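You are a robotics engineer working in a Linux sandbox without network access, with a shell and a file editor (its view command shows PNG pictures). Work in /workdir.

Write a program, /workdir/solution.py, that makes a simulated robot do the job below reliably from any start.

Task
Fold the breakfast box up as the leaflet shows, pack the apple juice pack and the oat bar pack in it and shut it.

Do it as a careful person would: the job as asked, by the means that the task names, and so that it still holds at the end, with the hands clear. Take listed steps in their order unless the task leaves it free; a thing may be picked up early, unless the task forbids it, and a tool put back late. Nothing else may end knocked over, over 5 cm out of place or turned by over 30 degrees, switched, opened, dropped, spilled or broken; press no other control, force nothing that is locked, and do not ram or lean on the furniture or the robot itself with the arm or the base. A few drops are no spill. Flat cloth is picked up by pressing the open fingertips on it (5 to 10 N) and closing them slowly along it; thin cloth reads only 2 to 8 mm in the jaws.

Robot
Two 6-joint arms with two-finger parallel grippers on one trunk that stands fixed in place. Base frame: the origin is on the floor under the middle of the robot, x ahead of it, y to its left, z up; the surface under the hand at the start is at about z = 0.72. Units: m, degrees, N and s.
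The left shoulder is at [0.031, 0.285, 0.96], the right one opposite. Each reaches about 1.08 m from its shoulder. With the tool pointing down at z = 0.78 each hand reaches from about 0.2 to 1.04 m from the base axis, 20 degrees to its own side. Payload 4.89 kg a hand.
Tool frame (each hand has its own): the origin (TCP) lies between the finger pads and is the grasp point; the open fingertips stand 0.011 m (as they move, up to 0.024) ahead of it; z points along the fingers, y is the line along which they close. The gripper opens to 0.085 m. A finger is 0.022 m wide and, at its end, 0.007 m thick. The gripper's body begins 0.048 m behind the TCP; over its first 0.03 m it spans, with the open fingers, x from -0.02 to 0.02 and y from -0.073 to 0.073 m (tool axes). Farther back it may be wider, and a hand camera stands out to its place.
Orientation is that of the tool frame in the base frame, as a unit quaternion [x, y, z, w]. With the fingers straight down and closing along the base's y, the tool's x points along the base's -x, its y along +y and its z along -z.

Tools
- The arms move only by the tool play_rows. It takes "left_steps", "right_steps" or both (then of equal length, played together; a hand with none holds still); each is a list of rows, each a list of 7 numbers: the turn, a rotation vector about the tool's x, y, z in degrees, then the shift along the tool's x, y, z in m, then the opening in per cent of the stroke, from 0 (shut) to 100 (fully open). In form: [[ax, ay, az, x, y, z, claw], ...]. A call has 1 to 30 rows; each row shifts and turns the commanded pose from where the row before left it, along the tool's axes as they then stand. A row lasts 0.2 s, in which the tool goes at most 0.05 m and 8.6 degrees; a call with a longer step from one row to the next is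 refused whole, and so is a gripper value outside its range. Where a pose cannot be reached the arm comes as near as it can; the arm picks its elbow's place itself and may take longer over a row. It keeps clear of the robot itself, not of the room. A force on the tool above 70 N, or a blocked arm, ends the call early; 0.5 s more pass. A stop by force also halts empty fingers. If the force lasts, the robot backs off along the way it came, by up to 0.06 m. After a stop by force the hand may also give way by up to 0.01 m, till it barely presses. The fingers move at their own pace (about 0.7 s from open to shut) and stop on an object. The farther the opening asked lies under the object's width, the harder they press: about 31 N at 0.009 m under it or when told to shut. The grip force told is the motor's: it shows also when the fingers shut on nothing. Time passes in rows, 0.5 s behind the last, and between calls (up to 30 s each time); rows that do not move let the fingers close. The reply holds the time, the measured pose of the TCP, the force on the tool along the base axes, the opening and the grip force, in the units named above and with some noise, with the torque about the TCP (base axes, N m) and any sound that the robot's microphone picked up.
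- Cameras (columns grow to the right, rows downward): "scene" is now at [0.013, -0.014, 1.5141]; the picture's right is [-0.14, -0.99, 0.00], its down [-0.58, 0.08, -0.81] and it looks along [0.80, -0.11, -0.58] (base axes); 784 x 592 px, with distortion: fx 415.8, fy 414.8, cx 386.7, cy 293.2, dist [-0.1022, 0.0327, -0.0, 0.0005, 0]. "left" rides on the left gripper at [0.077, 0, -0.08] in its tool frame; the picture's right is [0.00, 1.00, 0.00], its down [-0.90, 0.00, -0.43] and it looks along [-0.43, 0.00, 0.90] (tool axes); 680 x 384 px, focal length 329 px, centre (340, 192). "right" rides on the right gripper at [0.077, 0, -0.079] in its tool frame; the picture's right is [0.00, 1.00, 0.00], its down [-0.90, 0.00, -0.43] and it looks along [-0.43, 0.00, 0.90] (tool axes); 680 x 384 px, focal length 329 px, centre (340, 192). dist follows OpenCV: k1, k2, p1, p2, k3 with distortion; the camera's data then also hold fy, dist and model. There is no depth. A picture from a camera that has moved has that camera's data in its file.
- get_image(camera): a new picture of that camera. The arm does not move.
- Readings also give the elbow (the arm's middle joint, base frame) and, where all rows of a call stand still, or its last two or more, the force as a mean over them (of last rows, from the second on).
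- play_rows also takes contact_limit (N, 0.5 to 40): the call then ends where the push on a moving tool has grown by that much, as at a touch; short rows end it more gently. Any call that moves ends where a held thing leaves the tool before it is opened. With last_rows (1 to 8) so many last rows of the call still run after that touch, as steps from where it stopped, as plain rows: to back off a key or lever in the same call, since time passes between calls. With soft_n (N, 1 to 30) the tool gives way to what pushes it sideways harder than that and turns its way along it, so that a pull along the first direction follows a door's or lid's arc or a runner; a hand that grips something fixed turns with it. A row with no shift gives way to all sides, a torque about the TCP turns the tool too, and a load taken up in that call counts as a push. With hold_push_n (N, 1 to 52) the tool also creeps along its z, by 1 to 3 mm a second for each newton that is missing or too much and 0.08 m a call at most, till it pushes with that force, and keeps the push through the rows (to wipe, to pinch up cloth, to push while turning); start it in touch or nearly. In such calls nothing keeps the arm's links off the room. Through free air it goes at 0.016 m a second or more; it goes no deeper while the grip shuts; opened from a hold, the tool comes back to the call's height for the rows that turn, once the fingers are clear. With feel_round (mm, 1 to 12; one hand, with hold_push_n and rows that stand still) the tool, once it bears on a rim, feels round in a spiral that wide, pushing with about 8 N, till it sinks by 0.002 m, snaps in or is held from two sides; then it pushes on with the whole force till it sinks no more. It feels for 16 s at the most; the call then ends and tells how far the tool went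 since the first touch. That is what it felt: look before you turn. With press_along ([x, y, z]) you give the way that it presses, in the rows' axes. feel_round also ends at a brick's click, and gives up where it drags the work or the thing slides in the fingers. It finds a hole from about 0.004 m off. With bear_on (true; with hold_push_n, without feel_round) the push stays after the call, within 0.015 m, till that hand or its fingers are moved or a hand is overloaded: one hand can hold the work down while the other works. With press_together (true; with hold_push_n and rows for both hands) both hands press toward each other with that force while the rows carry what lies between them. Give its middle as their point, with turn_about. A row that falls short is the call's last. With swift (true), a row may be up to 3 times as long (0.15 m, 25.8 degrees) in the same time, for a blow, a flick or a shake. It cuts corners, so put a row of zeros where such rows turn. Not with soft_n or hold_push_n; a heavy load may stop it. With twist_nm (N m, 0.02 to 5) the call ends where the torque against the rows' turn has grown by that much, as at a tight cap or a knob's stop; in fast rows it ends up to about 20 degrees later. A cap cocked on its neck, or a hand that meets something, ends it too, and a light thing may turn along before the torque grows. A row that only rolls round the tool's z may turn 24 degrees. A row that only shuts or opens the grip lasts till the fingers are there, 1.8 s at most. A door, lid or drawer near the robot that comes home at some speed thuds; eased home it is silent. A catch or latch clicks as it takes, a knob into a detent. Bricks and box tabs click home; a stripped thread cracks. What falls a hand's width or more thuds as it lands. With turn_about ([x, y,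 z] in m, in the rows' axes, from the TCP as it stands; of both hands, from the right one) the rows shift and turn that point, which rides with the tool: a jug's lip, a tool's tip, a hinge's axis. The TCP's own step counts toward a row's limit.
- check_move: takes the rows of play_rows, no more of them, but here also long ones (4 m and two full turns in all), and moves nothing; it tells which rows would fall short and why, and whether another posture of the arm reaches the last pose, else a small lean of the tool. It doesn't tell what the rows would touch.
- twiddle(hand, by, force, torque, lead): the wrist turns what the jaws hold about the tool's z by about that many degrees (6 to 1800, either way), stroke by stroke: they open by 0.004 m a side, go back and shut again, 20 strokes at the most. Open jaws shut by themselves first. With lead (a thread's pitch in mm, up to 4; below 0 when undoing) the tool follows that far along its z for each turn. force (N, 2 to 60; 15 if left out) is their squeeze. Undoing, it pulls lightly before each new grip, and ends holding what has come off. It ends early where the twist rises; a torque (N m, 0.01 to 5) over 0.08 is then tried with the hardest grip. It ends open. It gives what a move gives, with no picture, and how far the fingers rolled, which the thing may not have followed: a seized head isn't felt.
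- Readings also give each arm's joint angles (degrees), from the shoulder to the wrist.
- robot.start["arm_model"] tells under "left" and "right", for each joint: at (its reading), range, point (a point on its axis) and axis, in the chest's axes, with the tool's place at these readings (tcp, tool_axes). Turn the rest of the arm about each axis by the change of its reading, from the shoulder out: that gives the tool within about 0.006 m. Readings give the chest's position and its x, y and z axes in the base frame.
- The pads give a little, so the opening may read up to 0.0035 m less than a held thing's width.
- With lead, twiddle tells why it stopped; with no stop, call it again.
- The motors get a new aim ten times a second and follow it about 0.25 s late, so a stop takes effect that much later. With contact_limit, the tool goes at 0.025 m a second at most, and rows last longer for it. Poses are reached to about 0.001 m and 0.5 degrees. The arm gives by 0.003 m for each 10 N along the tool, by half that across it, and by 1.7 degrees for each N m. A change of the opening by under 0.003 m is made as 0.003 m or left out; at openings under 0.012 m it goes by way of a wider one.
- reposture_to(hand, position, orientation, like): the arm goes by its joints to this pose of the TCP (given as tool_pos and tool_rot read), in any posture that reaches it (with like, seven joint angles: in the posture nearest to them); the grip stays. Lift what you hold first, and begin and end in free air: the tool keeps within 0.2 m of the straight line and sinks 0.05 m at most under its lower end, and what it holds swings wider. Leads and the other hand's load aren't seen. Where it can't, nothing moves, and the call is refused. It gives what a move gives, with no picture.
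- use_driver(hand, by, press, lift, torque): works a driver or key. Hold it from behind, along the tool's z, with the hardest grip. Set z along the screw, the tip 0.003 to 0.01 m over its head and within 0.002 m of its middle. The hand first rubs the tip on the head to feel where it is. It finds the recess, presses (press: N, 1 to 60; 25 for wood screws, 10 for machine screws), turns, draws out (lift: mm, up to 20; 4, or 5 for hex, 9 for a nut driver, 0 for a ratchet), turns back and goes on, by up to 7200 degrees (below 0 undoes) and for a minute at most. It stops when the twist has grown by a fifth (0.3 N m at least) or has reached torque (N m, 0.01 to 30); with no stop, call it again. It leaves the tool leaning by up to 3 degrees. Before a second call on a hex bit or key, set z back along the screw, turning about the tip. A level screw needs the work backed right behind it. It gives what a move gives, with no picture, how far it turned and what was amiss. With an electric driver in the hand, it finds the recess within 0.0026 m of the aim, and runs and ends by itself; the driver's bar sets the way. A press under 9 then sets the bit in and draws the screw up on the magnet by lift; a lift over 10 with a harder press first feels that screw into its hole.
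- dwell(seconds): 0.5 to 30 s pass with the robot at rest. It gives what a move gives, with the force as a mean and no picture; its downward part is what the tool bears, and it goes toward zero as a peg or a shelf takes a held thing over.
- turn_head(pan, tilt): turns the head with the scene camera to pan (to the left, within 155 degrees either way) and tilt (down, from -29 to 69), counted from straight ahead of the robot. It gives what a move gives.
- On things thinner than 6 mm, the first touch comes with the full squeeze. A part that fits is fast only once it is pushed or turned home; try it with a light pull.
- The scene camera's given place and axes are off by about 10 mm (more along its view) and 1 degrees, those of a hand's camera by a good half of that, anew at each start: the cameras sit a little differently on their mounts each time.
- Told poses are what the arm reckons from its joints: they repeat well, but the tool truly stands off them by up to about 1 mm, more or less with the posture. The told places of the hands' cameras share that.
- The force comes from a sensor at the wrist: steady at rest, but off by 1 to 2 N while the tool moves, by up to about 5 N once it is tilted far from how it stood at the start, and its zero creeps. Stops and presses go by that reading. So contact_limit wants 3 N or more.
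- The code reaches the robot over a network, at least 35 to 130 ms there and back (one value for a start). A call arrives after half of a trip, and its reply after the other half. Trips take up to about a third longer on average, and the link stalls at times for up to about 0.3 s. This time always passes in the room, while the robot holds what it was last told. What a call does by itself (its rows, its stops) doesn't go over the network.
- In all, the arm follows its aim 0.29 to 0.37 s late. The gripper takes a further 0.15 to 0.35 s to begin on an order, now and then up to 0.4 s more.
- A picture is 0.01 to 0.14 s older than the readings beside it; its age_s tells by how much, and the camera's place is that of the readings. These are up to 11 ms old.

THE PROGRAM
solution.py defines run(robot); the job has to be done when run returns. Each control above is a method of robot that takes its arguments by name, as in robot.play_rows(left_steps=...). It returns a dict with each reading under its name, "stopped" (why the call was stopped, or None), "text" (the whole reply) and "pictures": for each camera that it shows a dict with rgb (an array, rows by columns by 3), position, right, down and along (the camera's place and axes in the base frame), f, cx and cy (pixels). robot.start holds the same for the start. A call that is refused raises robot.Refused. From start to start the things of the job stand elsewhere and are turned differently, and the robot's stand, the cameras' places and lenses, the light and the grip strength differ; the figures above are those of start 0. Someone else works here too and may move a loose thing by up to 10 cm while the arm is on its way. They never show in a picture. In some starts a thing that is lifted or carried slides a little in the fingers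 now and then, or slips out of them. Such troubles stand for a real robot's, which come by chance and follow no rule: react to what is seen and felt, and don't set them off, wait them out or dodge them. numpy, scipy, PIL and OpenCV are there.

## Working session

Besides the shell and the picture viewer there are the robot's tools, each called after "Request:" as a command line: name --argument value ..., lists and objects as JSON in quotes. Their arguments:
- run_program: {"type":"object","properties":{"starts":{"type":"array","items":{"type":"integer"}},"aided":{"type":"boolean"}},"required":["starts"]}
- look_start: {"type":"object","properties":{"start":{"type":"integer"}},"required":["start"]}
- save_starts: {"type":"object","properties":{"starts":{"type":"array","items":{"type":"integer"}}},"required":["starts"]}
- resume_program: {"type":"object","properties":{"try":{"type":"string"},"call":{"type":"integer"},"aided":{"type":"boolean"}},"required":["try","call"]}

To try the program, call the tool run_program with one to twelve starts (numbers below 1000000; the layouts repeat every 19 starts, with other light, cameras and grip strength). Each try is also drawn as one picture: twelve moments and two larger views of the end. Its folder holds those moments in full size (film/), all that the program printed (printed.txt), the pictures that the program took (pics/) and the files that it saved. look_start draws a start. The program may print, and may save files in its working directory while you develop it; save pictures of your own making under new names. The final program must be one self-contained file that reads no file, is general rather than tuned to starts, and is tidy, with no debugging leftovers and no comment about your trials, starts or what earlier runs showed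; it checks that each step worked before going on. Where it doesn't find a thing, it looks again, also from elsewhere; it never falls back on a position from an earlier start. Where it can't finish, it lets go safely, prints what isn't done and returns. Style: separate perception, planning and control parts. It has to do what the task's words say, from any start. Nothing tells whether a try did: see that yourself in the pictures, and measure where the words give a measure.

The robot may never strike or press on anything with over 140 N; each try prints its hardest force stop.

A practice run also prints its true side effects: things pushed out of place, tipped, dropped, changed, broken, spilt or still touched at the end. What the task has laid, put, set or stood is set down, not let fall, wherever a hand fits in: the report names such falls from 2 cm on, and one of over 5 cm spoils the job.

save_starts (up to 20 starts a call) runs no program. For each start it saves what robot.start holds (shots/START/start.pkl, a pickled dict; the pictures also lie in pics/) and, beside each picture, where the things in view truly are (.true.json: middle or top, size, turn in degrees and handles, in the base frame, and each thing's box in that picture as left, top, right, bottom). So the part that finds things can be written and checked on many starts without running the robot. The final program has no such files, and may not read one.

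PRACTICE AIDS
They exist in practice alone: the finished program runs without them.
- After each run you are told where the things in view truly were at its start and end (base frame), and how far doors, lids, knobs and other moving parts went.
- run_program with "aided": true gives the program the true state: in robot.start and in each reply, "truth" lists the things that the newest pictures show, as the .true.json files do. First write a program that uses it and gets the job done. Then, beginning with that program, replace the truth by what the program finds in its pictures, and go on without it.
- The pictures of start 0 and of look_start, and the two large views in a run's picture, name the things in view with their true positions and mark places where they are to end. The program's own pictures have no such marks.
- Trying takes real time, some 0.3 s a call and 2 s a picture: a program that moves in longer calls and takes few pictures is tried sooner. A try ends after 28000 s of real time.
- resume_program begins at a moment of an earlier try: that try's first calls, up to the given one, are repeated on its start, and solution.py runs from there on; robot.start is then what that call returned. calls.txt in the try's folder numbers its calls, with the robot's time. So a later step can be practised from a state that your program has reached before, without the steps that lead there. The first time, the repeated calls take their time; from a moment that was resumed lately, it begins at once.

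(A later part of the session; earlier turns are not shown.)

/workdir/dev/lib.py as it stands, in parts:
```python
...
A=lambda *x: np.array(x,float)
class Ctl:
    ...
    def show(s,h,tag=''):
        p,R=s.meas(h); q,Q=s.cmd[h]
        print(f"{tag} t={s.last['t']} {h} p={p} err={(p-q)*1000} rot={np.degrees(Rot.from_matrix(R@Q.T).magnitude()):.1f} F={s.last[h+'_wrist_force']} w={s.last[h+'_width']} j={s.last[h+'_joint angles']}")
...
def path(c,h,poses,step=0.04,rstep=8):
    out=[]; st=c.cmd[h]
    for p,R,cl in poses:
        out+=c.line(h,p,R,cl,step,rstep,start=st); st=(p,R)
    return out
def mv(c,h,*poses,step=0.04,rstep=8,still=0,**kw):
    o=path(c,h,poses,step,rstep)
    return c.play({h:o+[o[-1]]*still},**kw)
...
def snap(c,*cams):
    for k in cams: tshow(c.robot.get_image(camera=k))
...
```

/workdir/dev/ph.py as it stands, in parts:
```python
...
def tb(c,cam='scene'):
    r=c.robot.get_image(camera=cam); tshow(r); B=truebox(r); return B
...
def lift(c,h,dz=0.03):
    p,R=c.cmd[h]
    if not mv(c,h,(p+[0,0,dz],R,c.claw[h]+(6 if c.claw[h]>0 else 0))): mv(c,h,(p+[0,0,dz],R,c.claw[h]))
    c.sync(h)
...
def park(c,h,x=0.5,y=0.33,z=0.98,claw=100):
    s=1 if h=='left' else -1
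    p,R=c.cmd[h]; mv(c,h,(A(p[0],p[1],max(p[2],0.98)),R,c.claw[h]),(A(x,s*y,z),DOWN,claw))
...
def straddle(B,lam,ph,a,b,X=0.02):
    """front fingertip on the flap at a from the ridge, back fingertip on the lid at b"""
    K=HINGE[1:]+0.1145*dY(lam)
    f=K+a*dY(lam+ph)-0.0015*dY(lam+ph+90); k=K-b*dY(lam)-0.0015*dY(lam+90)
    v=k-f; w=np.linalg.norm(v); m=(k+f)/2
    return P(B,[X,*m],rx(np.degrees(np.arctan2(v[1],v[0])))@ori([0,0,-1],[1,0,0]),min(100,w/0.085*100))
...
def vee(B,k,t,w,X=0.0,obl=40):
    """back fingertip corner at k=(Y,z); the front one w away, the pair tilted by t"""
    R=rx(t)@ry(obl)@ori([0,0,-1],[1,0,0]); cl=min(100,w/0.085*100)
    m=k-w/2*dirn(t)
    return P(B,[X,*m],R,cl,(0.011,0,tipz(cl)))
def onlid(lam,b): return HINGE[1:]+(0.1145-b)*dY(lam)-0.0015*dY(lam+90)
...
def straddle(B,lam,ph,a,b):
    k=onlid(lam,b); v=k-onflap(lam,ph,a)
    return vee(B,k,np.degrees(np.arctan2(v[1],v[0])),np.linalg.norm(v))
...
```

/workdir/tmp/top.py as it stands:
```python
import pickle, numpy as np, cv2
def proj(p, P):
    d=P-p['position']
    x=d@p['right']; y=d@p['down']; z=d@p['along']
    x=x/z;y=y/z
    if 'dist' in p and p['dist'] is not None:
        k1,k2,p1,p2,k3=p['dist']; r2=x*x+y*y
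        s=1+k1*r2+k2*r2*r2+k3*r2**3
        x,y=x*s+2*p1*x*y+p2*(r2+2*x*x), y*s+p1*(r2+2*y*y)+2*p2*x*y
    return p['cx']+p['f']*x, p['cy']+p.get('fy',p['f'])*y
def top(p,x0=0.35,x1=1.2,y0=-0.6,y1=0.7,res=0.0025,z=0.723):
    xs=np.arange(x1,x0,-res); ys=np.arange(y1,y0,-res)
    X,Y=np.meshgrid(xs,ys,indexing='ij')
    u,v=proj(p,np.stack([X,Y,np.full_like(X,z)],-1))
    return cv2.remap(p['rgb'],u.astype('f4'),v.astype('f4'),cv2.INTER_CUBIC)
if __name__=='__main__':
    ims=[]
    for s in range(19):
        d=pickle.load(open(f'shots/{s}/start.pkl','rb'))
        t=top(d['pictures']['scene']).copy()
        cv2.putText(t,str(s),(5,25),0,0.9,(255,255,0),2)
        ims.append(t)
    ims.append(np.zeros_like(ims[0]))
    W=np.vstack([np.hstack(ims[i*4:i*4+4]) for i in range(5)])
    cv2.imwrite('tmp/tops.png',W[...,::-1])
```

View /workdir/tmp/a.png

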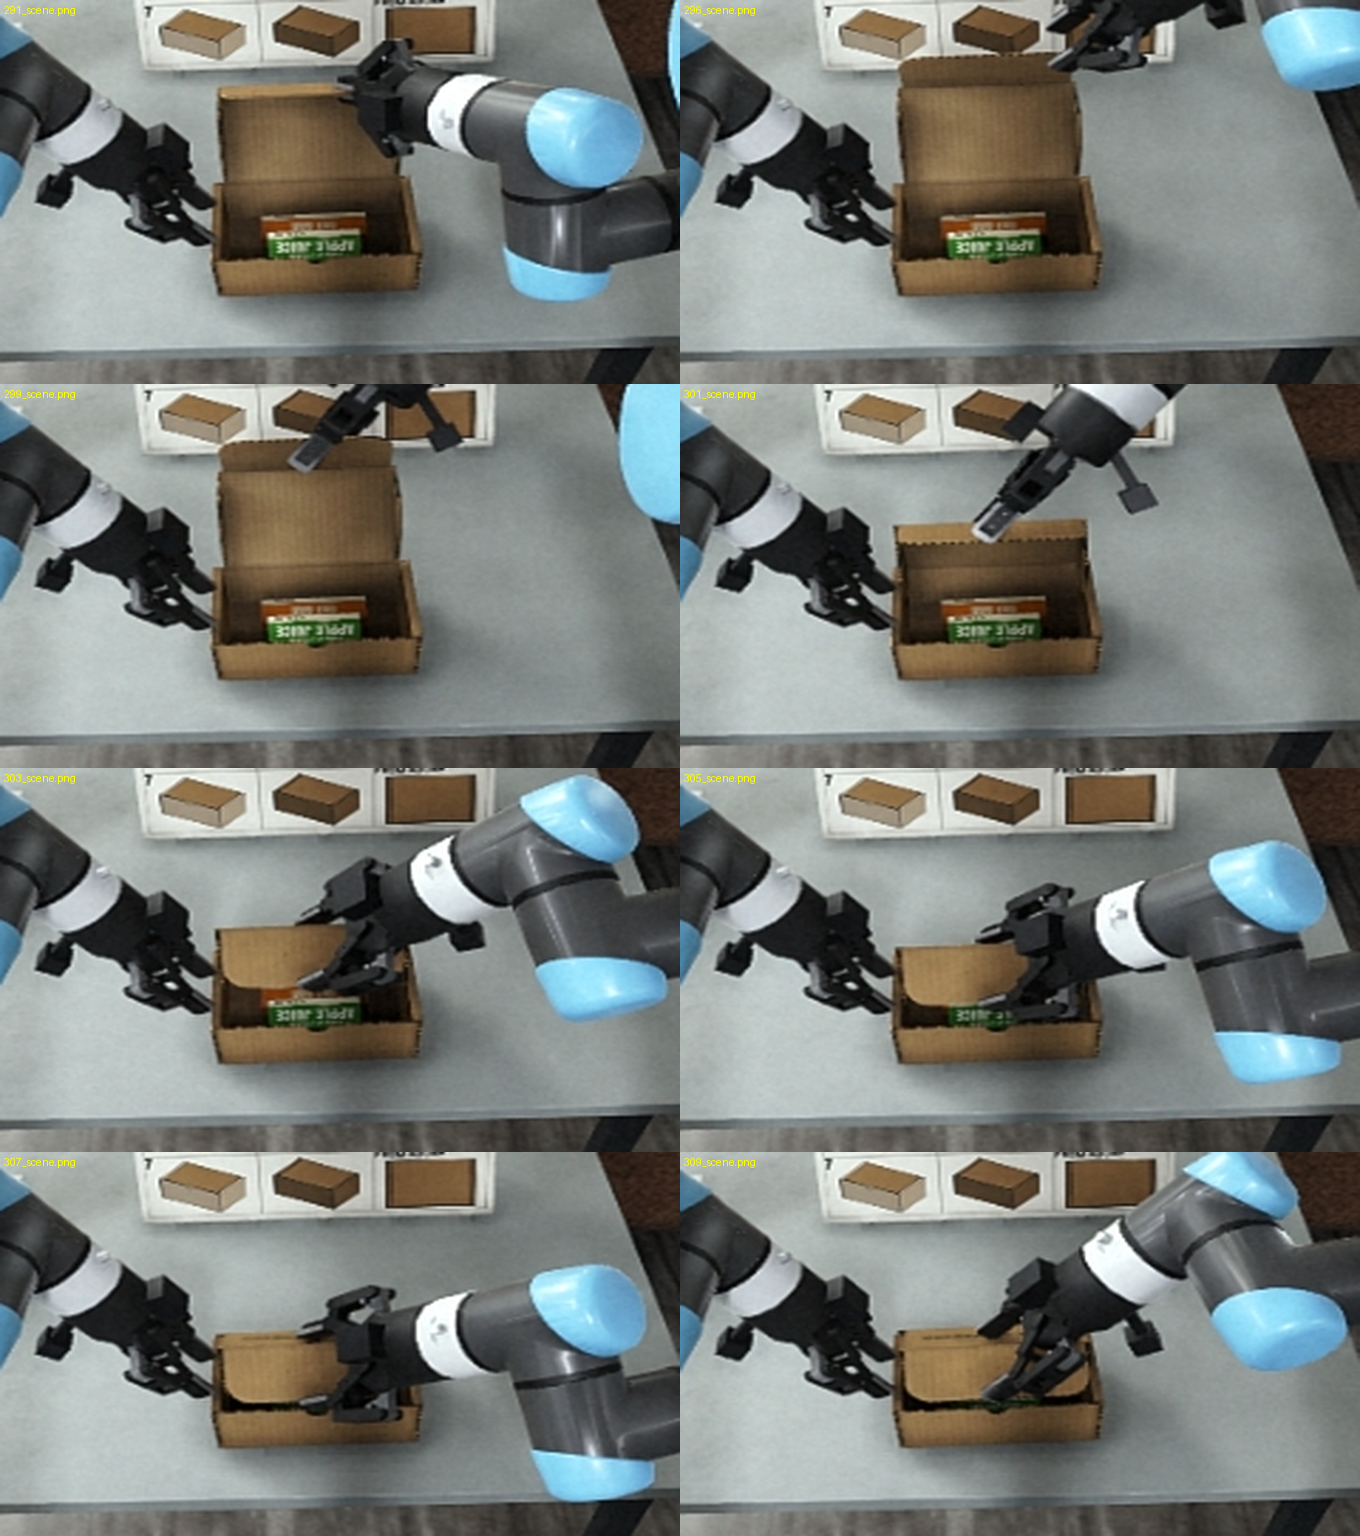

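```bash
cd /workdir; cat >> dev/ph.py <<'E'
def closing(B,lam0=-33):
    b=0.036
    o=[(lam0,54,vee(B,onlid(lam0,0.01)+[0.015,0.03],-46,0.085)),(lam0,54,vee(B,onlid(lam0,0.01)+[0.012,-0.002],-46,0.085))]
    o+=[(l,54,vee(B,onlid(l,np.interp(l,[14,36],[0.009,b])),-46,0.085)) for l in (-33,-20,-10,0,14,22,30,36)]
    o+=[(38,54,vee(B,onlid(38,b),-42,0.078))]
    o+=[(l,p,straddle(B,l,p,a,b)) for l,p,a in ((40,60,0.036),(41,75,0.036),(42,90,0.035),(44,103,0.034),(47,114,0.034),(52,115,0.034),(57,115,0.034),(62,114,0.034),(66,110,0.033))]
    o+=[(l,90,vee(B,onlid(l,b),t,w)) for l,t,w in ((68,4,0.062),(72,-4,0.066),(78,-12,0.066),(85,-12,0.066),(91,-10,0.066))]
    return o
E
cat > solution.py <<'E'
import sys,os,time,pickle
sys.path.insert(0,'/workdir/dev')
from ph import *
def run(robot):
    c=Ctl(robot); B=tb(c); h='right'; c.claw['left']=55
    o=[p for _,_,p in closing(B)]
    mv(c,h,vee(B,A(0.1,0.26),-10,0.085))
    for a,b in ((0,3),(3,10),(10,16),(16,18),(18,20),(20,23),(23,25)):
        assert mv(c,h,*o[a:b],step=0.012,rstep=5); c.show(h); snap(c,'scene')
    robot.dwell(seconds=8)
    p,R=c.cmd[h]; mv(c,h,(p+[0,0,0.06],R,c.claw[h]),step=0.01); snap(c,'scene')
    lift(c,'left'); park(c,'left'); park(c,'right'); robot.dwell(seconds=10); snap(c,'scene')
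E
```

```text
(no output)
```

Request:
resume_program --try "048_start17" --call 240 --aided true

```text
start 17: the program ran to its end; ended at 500 s after 24 calls; force stops 0; side effects: none; picture: runs/049_start17/film.png
truly, at the start (base frame, m): breakfast box middle [0.597, 0.054, 0.721], turned -90.0 degrees; apple juice pack middle [0.688, 0.334, 0.736], turned 81.0 degrees; breakfast box inside top [0.601, 0.054, 0.723], turned -90.0 degrees; oat bar pack middle [0.837, -0.156, 0.729], turned 22.0 degrees; green hopper middle [0.64, 0.515, 0.767], turned -83.0 degrees; breakfast box right inner wall middle [0.596, -0.149, 0.721], turned to 0.0 degrees (shut 90.0, open 0.0); breakfast box right wall top middle [0.596, -0.112, 0.721], turned to 0.0 degrees (shut 90.0, open 0.0); hopper lid middle [0.535, 0.5, 0.733], turned -80.0 degrees; breakfast box left inner wall middle [0.598, 0.257, 0.721], turned to 0.0 degrees (shut 90.0, open 0.0); breakfast box right outer wall middle [0.596, -0.074, 0.721], turned to -0.0 degrees (shut 90.0, open 0.0); chute middle [0.63, 0.62, 0.762], turned -85.0 degrees; breakfast box left wall top middle [0.598, 0.22, 0.721], turned to 0.0 degrees (shut 90.0, open 0.0); breakfast box right back ear middle [0.688, -0.063, 0.721], turned to 0.0 degrees (shut 90.0, open 0.0); breakfast box right front ear middle [0.504, -0.062, 0.721], turned to -0.0 degrees (shut 90.0, open 0.0); paddle wheel middle [0.531, 0.603, 0.738], turned 8.0 degrees; breakfast box left outer wall middle [0.598, 0.182, 0.721], turned to -0.0 degrees (shut 90.0, open 0.0)
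truly, at the end (base frame, m): breakfast box middle [0.582, 0.001, 0.721], turned -89.0 degrees; apple juice pack middle [0.568, 0.001, 0.739], turned 91.0 degrees; breakfast box inside top [0.586, 0.001, 0.723], turned -89.0 degrees; oat bar pack middle [0.611, 0.001, 0.732], turned 91.0 degrees; hopper lid middle [0.535, 0.5, 0.733], turned -80.0 degrees; breakfast box left wall top middle [0.58, 0.091, 0.791], turned to 90.4 degrees (shut 90.0, open 0.0); green hopper middle [0.64, 0.515, 0.767], turned -83.0 degrees; breakfast box right wall top middle [0.583, -0.089, 0.79], turned to 93.0 degrees (shut 90.0, open 0.0); breakfast box right front ear middle [0.55, -0.09, 0.755], turned to 89.5 degrees (shut 90.0, open 0.0); breakfast box left outer wall middle [0.58, 0.094, 0.756], turned to 89.6 degrees (shut 90.0, open 0.0); breakfast box right outer wall middle [0.583, -0.093, 0.756], turned to 89.6 degrees (shut 90.0, open 0.0); breakfast box left lid wing middle [0.581, 0.082, 0.764], turned to 92.3 degrees (shut 90.0, open 0.0); breakfast box left inner wall middle [0.58, 0.087, 0.756], turned to 89.0 degrees (shut 90.0, open 0.0); breakfast box right lid wing middle [0.584, -0.081, 0.764], turned to 91.4 degrees (shut 90.0, open 0.0); breakfast box right inner wall middle [0.583, -0.086, 0.756], turned to 86.4 degrees (shut 90.0, open 0.0); paddle wheel middle [0.531, 0.603, 0.738], turned 8.0 degrees
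truly, parts that move: breakfast box right inner wall turns from 90 (shut) to 0 (open) degrees: 0 at the start, 0 to 86.4 on the way, 86.4 at the end; breakfast box right wall top turns from 90 (shut) to 0 (open) degrees: 0 at the start, 0 to 93.1 on the way, 93 at the end; breakfast box left inner wall turns from 90 (shut) to 0 (open) degrees: 0 at the start, 0 to 89 on the way, 89 at the end; breakfast box right outer wall turns from 90 (shut) to 0 (open) degrees: -0 at the start, -0 to 89.6 on the way, 89.6 at the end; breakfast box left wall top turns from 90 (shut) to 0 (open) degrees: 0 at the start, 0 to 90.4 on the way, 90.4 at the end; breakfast box right back ear turns from 90 (shut) to 0 (open) degrees: 0 at the start, 0 to 0 on the way, 0 at the end; breakfast box right front ear turns from 90 (shut) to 0 (open) degrees: -0 at the start, -0 to 89.5 on the way, 89.5 at the end; breakfast box left outer wall turns from 90 (shut) to 0 (open) degrees: -0 at the start, -0 to 89.6 on the way, 89.6 at the end
   box [0.582, 0.001, 0.721] -89.0 0 bw=91 fw=90 liw=89 llw=92 low=90 lwt=90 l=-34 rfe=90 riw=86 rlw=91 rwt=93 tf=52
 t=453.8 r p=[0.6814 0.0039 0.9192] e=[ 0.3 -0.4 -0.1] r=0.3 F=[1.8, 2.7, 1.5] w=0.0853
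   box [0.582, 0.001, 0.721] -89.0 0 bw=91 fw=90 liw=89 llw=92 low=90 lwt=90 l=-34 rfe=90 riw=86 rlw=91 rwt=93 tf=52
 t=457.4 r p=[0.5782 0.0019 0.897 ] e=[ 0.7 -0.6  0.9] r=0.4 F=[2.9, 2.2, 4.0] w=0.0853
   box [0.582, 0.001, 0.721] -89.0 0 bw=91 fw=90 liw=89 llw=92 low=90 lwt=90 l=33 riw=86 rlw=91 row=90 rwt=93 tf=52
 t=461.1 r p=[ 0.5595 -0.0053  0.8661] e=[-0.5 -0.4  1.9] r=0.3 F=[-2.1, 1.6, 5.2] w=0.0415
   box [0.582, 0.001, 0.721] -89.0 0 bw=90 fw=90 liw=89 llw=92 low=90 lwt=90 l=47 rfe=90 riw=86 rlw=91 rwt=93 tf=110
 t=463.6 r p=[ 0.5489 -0.0061  0.8499] e=[ 0.3 -1.   1. ] r=0.3 F=[-0.5, 1.5, 4.0] w=0.0505
   box [0.582, 0.001, 0.721] -89.0 0 bw=91 fw=90 llw=92 low=90 lwt=90 l=52 rfe=90 riw=86 rlw=91 row=90 rwt=93 tf=115
 t=464.9 r p=[ 0.5406 -0.0059  0.8358] e=[ 0.2 -0.8  1. ] r=0.3 F=[1.3, -1.9, 4.1] w=0.042
   box [0.582, 0.001, 0.721] -89.0 0 bw=91 fw=90 llw=92 low=90 lwt=90 l=63 rfe=90 riw=86 rlw=91 row=90 rwt=93 tf=112
 t=467.6 r p=[ 0.5374 -0.0032  0.8356] e=[ 1. -1.  1.] r=0.3 F=[2.3, 2.6, 3.9] w=0.0665
   box [0.582, 0.001, 0.721] -89.0 0 bw=91 fw=89 llw=92 low=90 lwt=90 l=76 rfe=90 riw=86 rlw=91 row=90 rwt=93 tf=101
 t=469.0 r p=[ 0.5345 -0.0031  0.8168] e=[ 1.  -0.9  0.8] r=0.2 F=[1.4, 1.8, 3.7] w=0.066
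   box [0.582, 0.001, 0.721] -89.0 0 fw=89 liw=89 llw=92 low=90 lwt=90 l=90 rfe=90 riw=86 rlw=91 row=90 rwt=93 tf=90
   box [0.582, 0.001, 0.721] -89.0 0 bw=91 fw=89 liw=89 llw=92 low=90 lwt=90 l=90 rfe=90 riw=86 rlw=91 rwt=93 tf=90
   box [0.582, 0.001, 0.721] -89.0 0 liw=89 llw=92 low=90 lwt=90 rfe=90 riw=86 rlw=91 row=90 rwt=93
```

View /workdir/runs/049_start17/film.png

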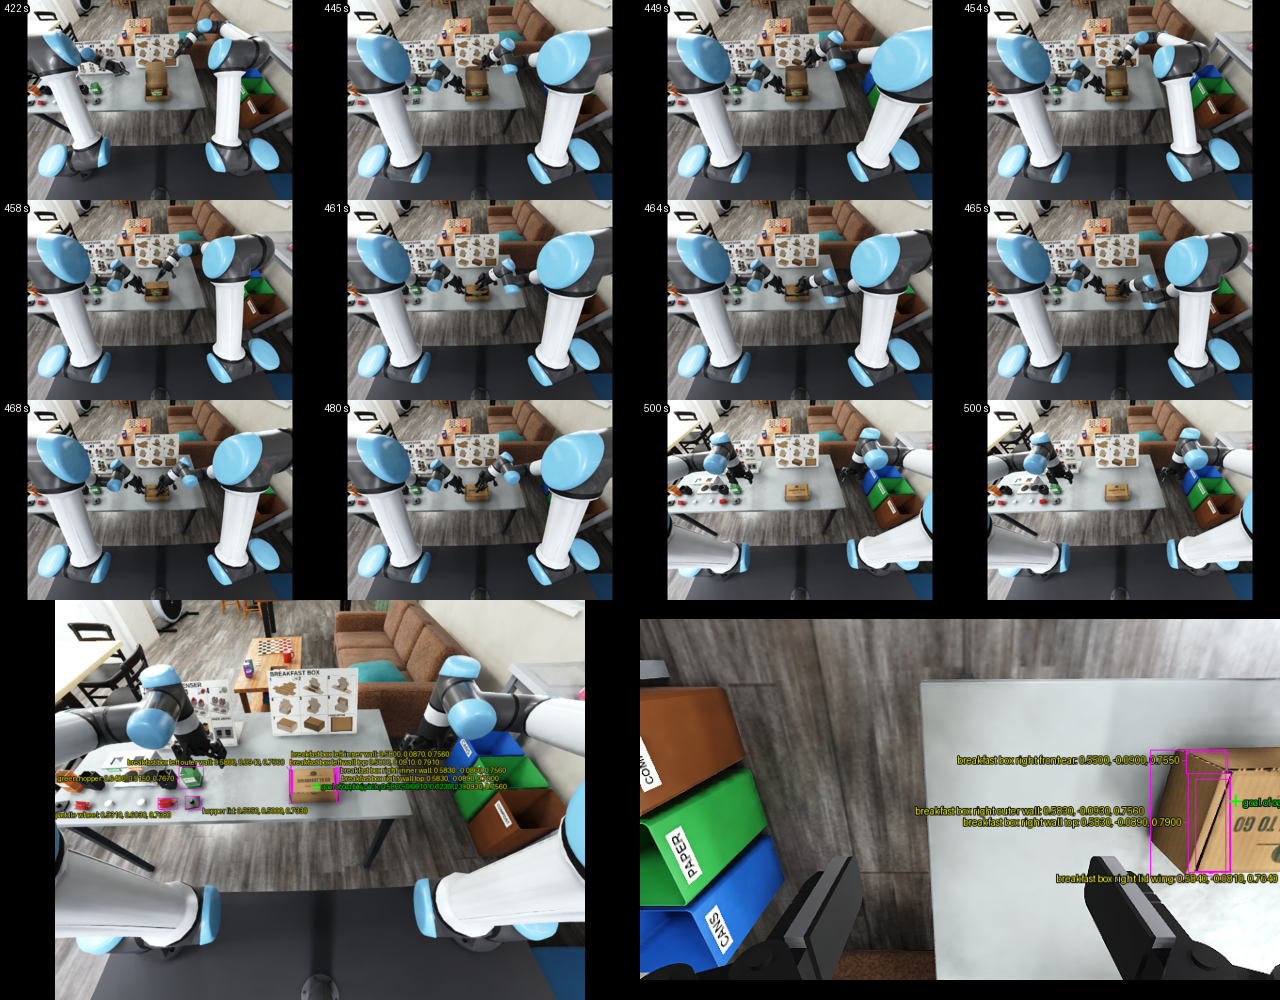

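```bash
cd /workdir; cat > tmp/tops2.py <<'E'
import sys; sys.path.insert(0,'tmp')
from top import *
import json,glob
ims=[]
for s in range(19):
    d=pickle.load(open(f'shots/{s}/start.pkl','rb'))
    t=top(d['pictures']['scene'],0.3,1.15,-0.6,0.65,0.003).copy()
    cv2.putText(t,str(s),(5,25),0,0.9,(255,255,0),2)
    ims.append(t)
ims.append(np.zeros_like(ims[0]))
W=np.vstack([np.hstack(ims[i*4:i*4+4]) for i in range(5)])
cv2.imwrite('tmp/a.png',W[...,::-1])
E
python3 tmp/tops2.py; python3 - <<'E'
import json,glob,pickle,numpy as np
for s in range(19):
    d=pickle.load(open(f'/workdir/shots/{s}/start.pkl','rb'))
    T={}
    for f in glob.glob(f'/workdir/shots/{s}/pics/*.true.json'):
        for t in json.load(open(f))['things']: T[t['name']]=t
    print(s,[(T[k]['centre'][:2],T[k]['yaw']) if k in T else None for k in ('breakfast box','apple juice pack','oat bar pack')],d['left_tool_pos'],d['right_tool_pos'],d['head pan, tilt'],d['pictures']['scene']['rgb'].shape,round(d['pictures']['scene']['f']),d['pictures']['left']['f'])
print({k:v for k,v in d['pictures']['left'].items() if k!='rgb'})
E
```

```text
0 [([0.676, -0.177], -78.0), ([0.702, 0.247], -157.0), ([0.939, -0.37], -48.0)] [0.6679, 0.1515, 1.0054] [0.5552, -0.3505, 1.0106] [-8.0, 35.6] (592, 784, 3) 416 329.2
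1 [([0.774, -0.029], 152.0), ([0.794, 0.243], 140.0), ([0.883, -0.34], 172.0)] [0.6155, 0.1901, 0.9621] [0.627, -0.3574, 0.9563] [-8.7, 34.3] (592, 784, 3) 445 329.2
2 [([0.569, 0.065], -102.0), ([0.725, 0.303], 83.0), ([0.853, -0.128], 166.0)] [0.527, 0.2782, 1.0397] [0.6233, -0.225, 1.007] [3.9, 39.6] (592, 784, 3) 365 329.2
3 [([0.626, 0.136], -88.0), ([0.742, 0.36], 171.0), ([0.782, -0.174], -166.0)] [0.5883, 0.3685, 1.0235] [0.5702, -0.1837, 0.9917] [5.7, 48.7] (592, 784, 3) 354 329.2
4 [([0.636, 0.121], -58.0), ([0.729, 0.4], -26.0), ([0.648, -0.206], -173.0)] [0.3711, 0.6681, 0.9524] [0.5397, -0.1511, 1.0446] [9.3, 47.1] (592, 784, 3) 413 329.2
5 [([0.687, -0.039], -89.0), ([0.734, 0.388], -99.0), ([0.843, -0.302], -100.0)] [0.5965, 0.2088, 0.9641] [0.6217, -0.2875, 0.9909] [1.7, 45.7] (592, 784, 3) 394 329.2
6 [([0.628, 0.075], -93.0), ([0.676, 0.404], 17.0), ([0.888, -0.26], -136.0)] [0.5677, 0.317, 1.0565] [0.4055, -0.5796, 0.974] [5.8, 47.4] (592, 784, 3) 360 329.2
7 [([0.634, -0.075], -66.0), ([0.888, 0.182], 40.0), ([0.827, -0.408], 159.0)] [0.5245, 0.1966, 1.0229] [0.4934, -0.3299, 1.012] [-5.7, 47.0] (592, 784, 3) 371 329.2
8 [([0.635, 0.081], -78.0), ([0.915, 0.263], 177.0), ([0.94, -0.204], 28.0)] [0.5929, 0.2601, 1.0399] [0.7118, -0.2945, 0.9874] [-4.8, 37.3] (592, 784, 3) 404 329.2
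9 [([0.641, -0.095], -82.0), ([0.801, 0.162], -72.0), ([0.872, -0.292], -58.0)] [0.5969, 0.1868, 0.9669] [0.6262, -0.3935, 0.9772] [-0.3, 47.0] (592, 784, 3) 363 329.2
10 [([0.715, 0.031], -89.0), ([0.733, 0.367], -44.0), ([0.674, -0.266], 162.0)] [0.5406, 0.2698, 0.9517] [0.6246, -0.2424, 0.9616] [1.2, 47.5] (592, 784, 3) 393 329.2
11 [([0.64, -0.018], -122.0), ([0.656, 0.258], 59.0), ([0.642, -0.334], -102.0)] [0.6402, 0.2764, 0.9651] [0.6056, -0.2922, 1.0541] [-3.4, 51.1] (592, 784, 3) 432 329.2
12 [([0.563, -0.037], -101.0), ([0.744, 0.159], 26.0), ([0.686, -0.304], -50.0)] [0.5377, 0.1589, 1.0215] [0.5421, -0.2696, 0.9901] [-8.1, 51.0] (592, 784, 3) 350 329.2
13 [([0.674, 0.076], -56.0), ([0.911, 0.388], 95.0), ([0.933, -0.168], 74.0)] [0.6383, 0.3981, 1.0129] [0.4211, -0.5729, 1.0924] [13.8, 36.4] (592, 784, 3) 385 329.2
14 [([0.656, -0.115], -54.0), ([0.775, 0.315], -174.0), ([0.853, -0.394], -92.0)] [0.5437, 0.136, 1.0285] [0.635, -0.4001, 1.0138] [-3.1, 47.0] (592, 784, 3) 375 329.2
15 [([0.632, 0.028], -99.0), ([0.776, 0.306], -14.0), ([0.799, -0.281], 113.0)] [0.6438, 0.2523, 0.961] [0.6706, -0.3375, 0.9693] [1.8, 48.3] (592, 784, 3) 444 329.2
16 [([0.664, -0.155], -67.0), ([0.812, 0.211], -124.0), ([0.963, -0.402], -71.0)] [0.631, 0.1905, 1.0235] [0.4952, -0.3653, 1.0267] [-4.5, 45.3] (592, 784, 3) 402 329.2
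17 [([0.597, 0.054], -90.0), ([0.688, 0.334], 81.0), ([0.837, -0.156], 22.0)] [0.6441, 0.4038, 0.9674] [0.5995, -0.2363, 0.9696] [5.9, 47.9] (592, 784, 3) 349 329.2
18 [([0.541, 0.041], -93.0), ([0.752, 0.25], -72.0), ([0.789, -0.306], 107.0)] [0.5217, 0.2073, 1.0516] [0.579, -0.2354, 0.9774] [0.2, 49.7] (592, 784, 3) 353 329.2
{'position': array([0.4438, 0.207 , 1.1312]), 'right': array([-0.e+00,  1.e+00, -8.e-04]), 'down': array([9.022e-01, 4.000e-04, 4.314e-01]), 'along': array([ 4.314e-01, -7.000e-04, -9.022e-01]), 'f': 329.2, 'cx': 340.0, 'cy': 192.0, 'age_s': 0.075}
```

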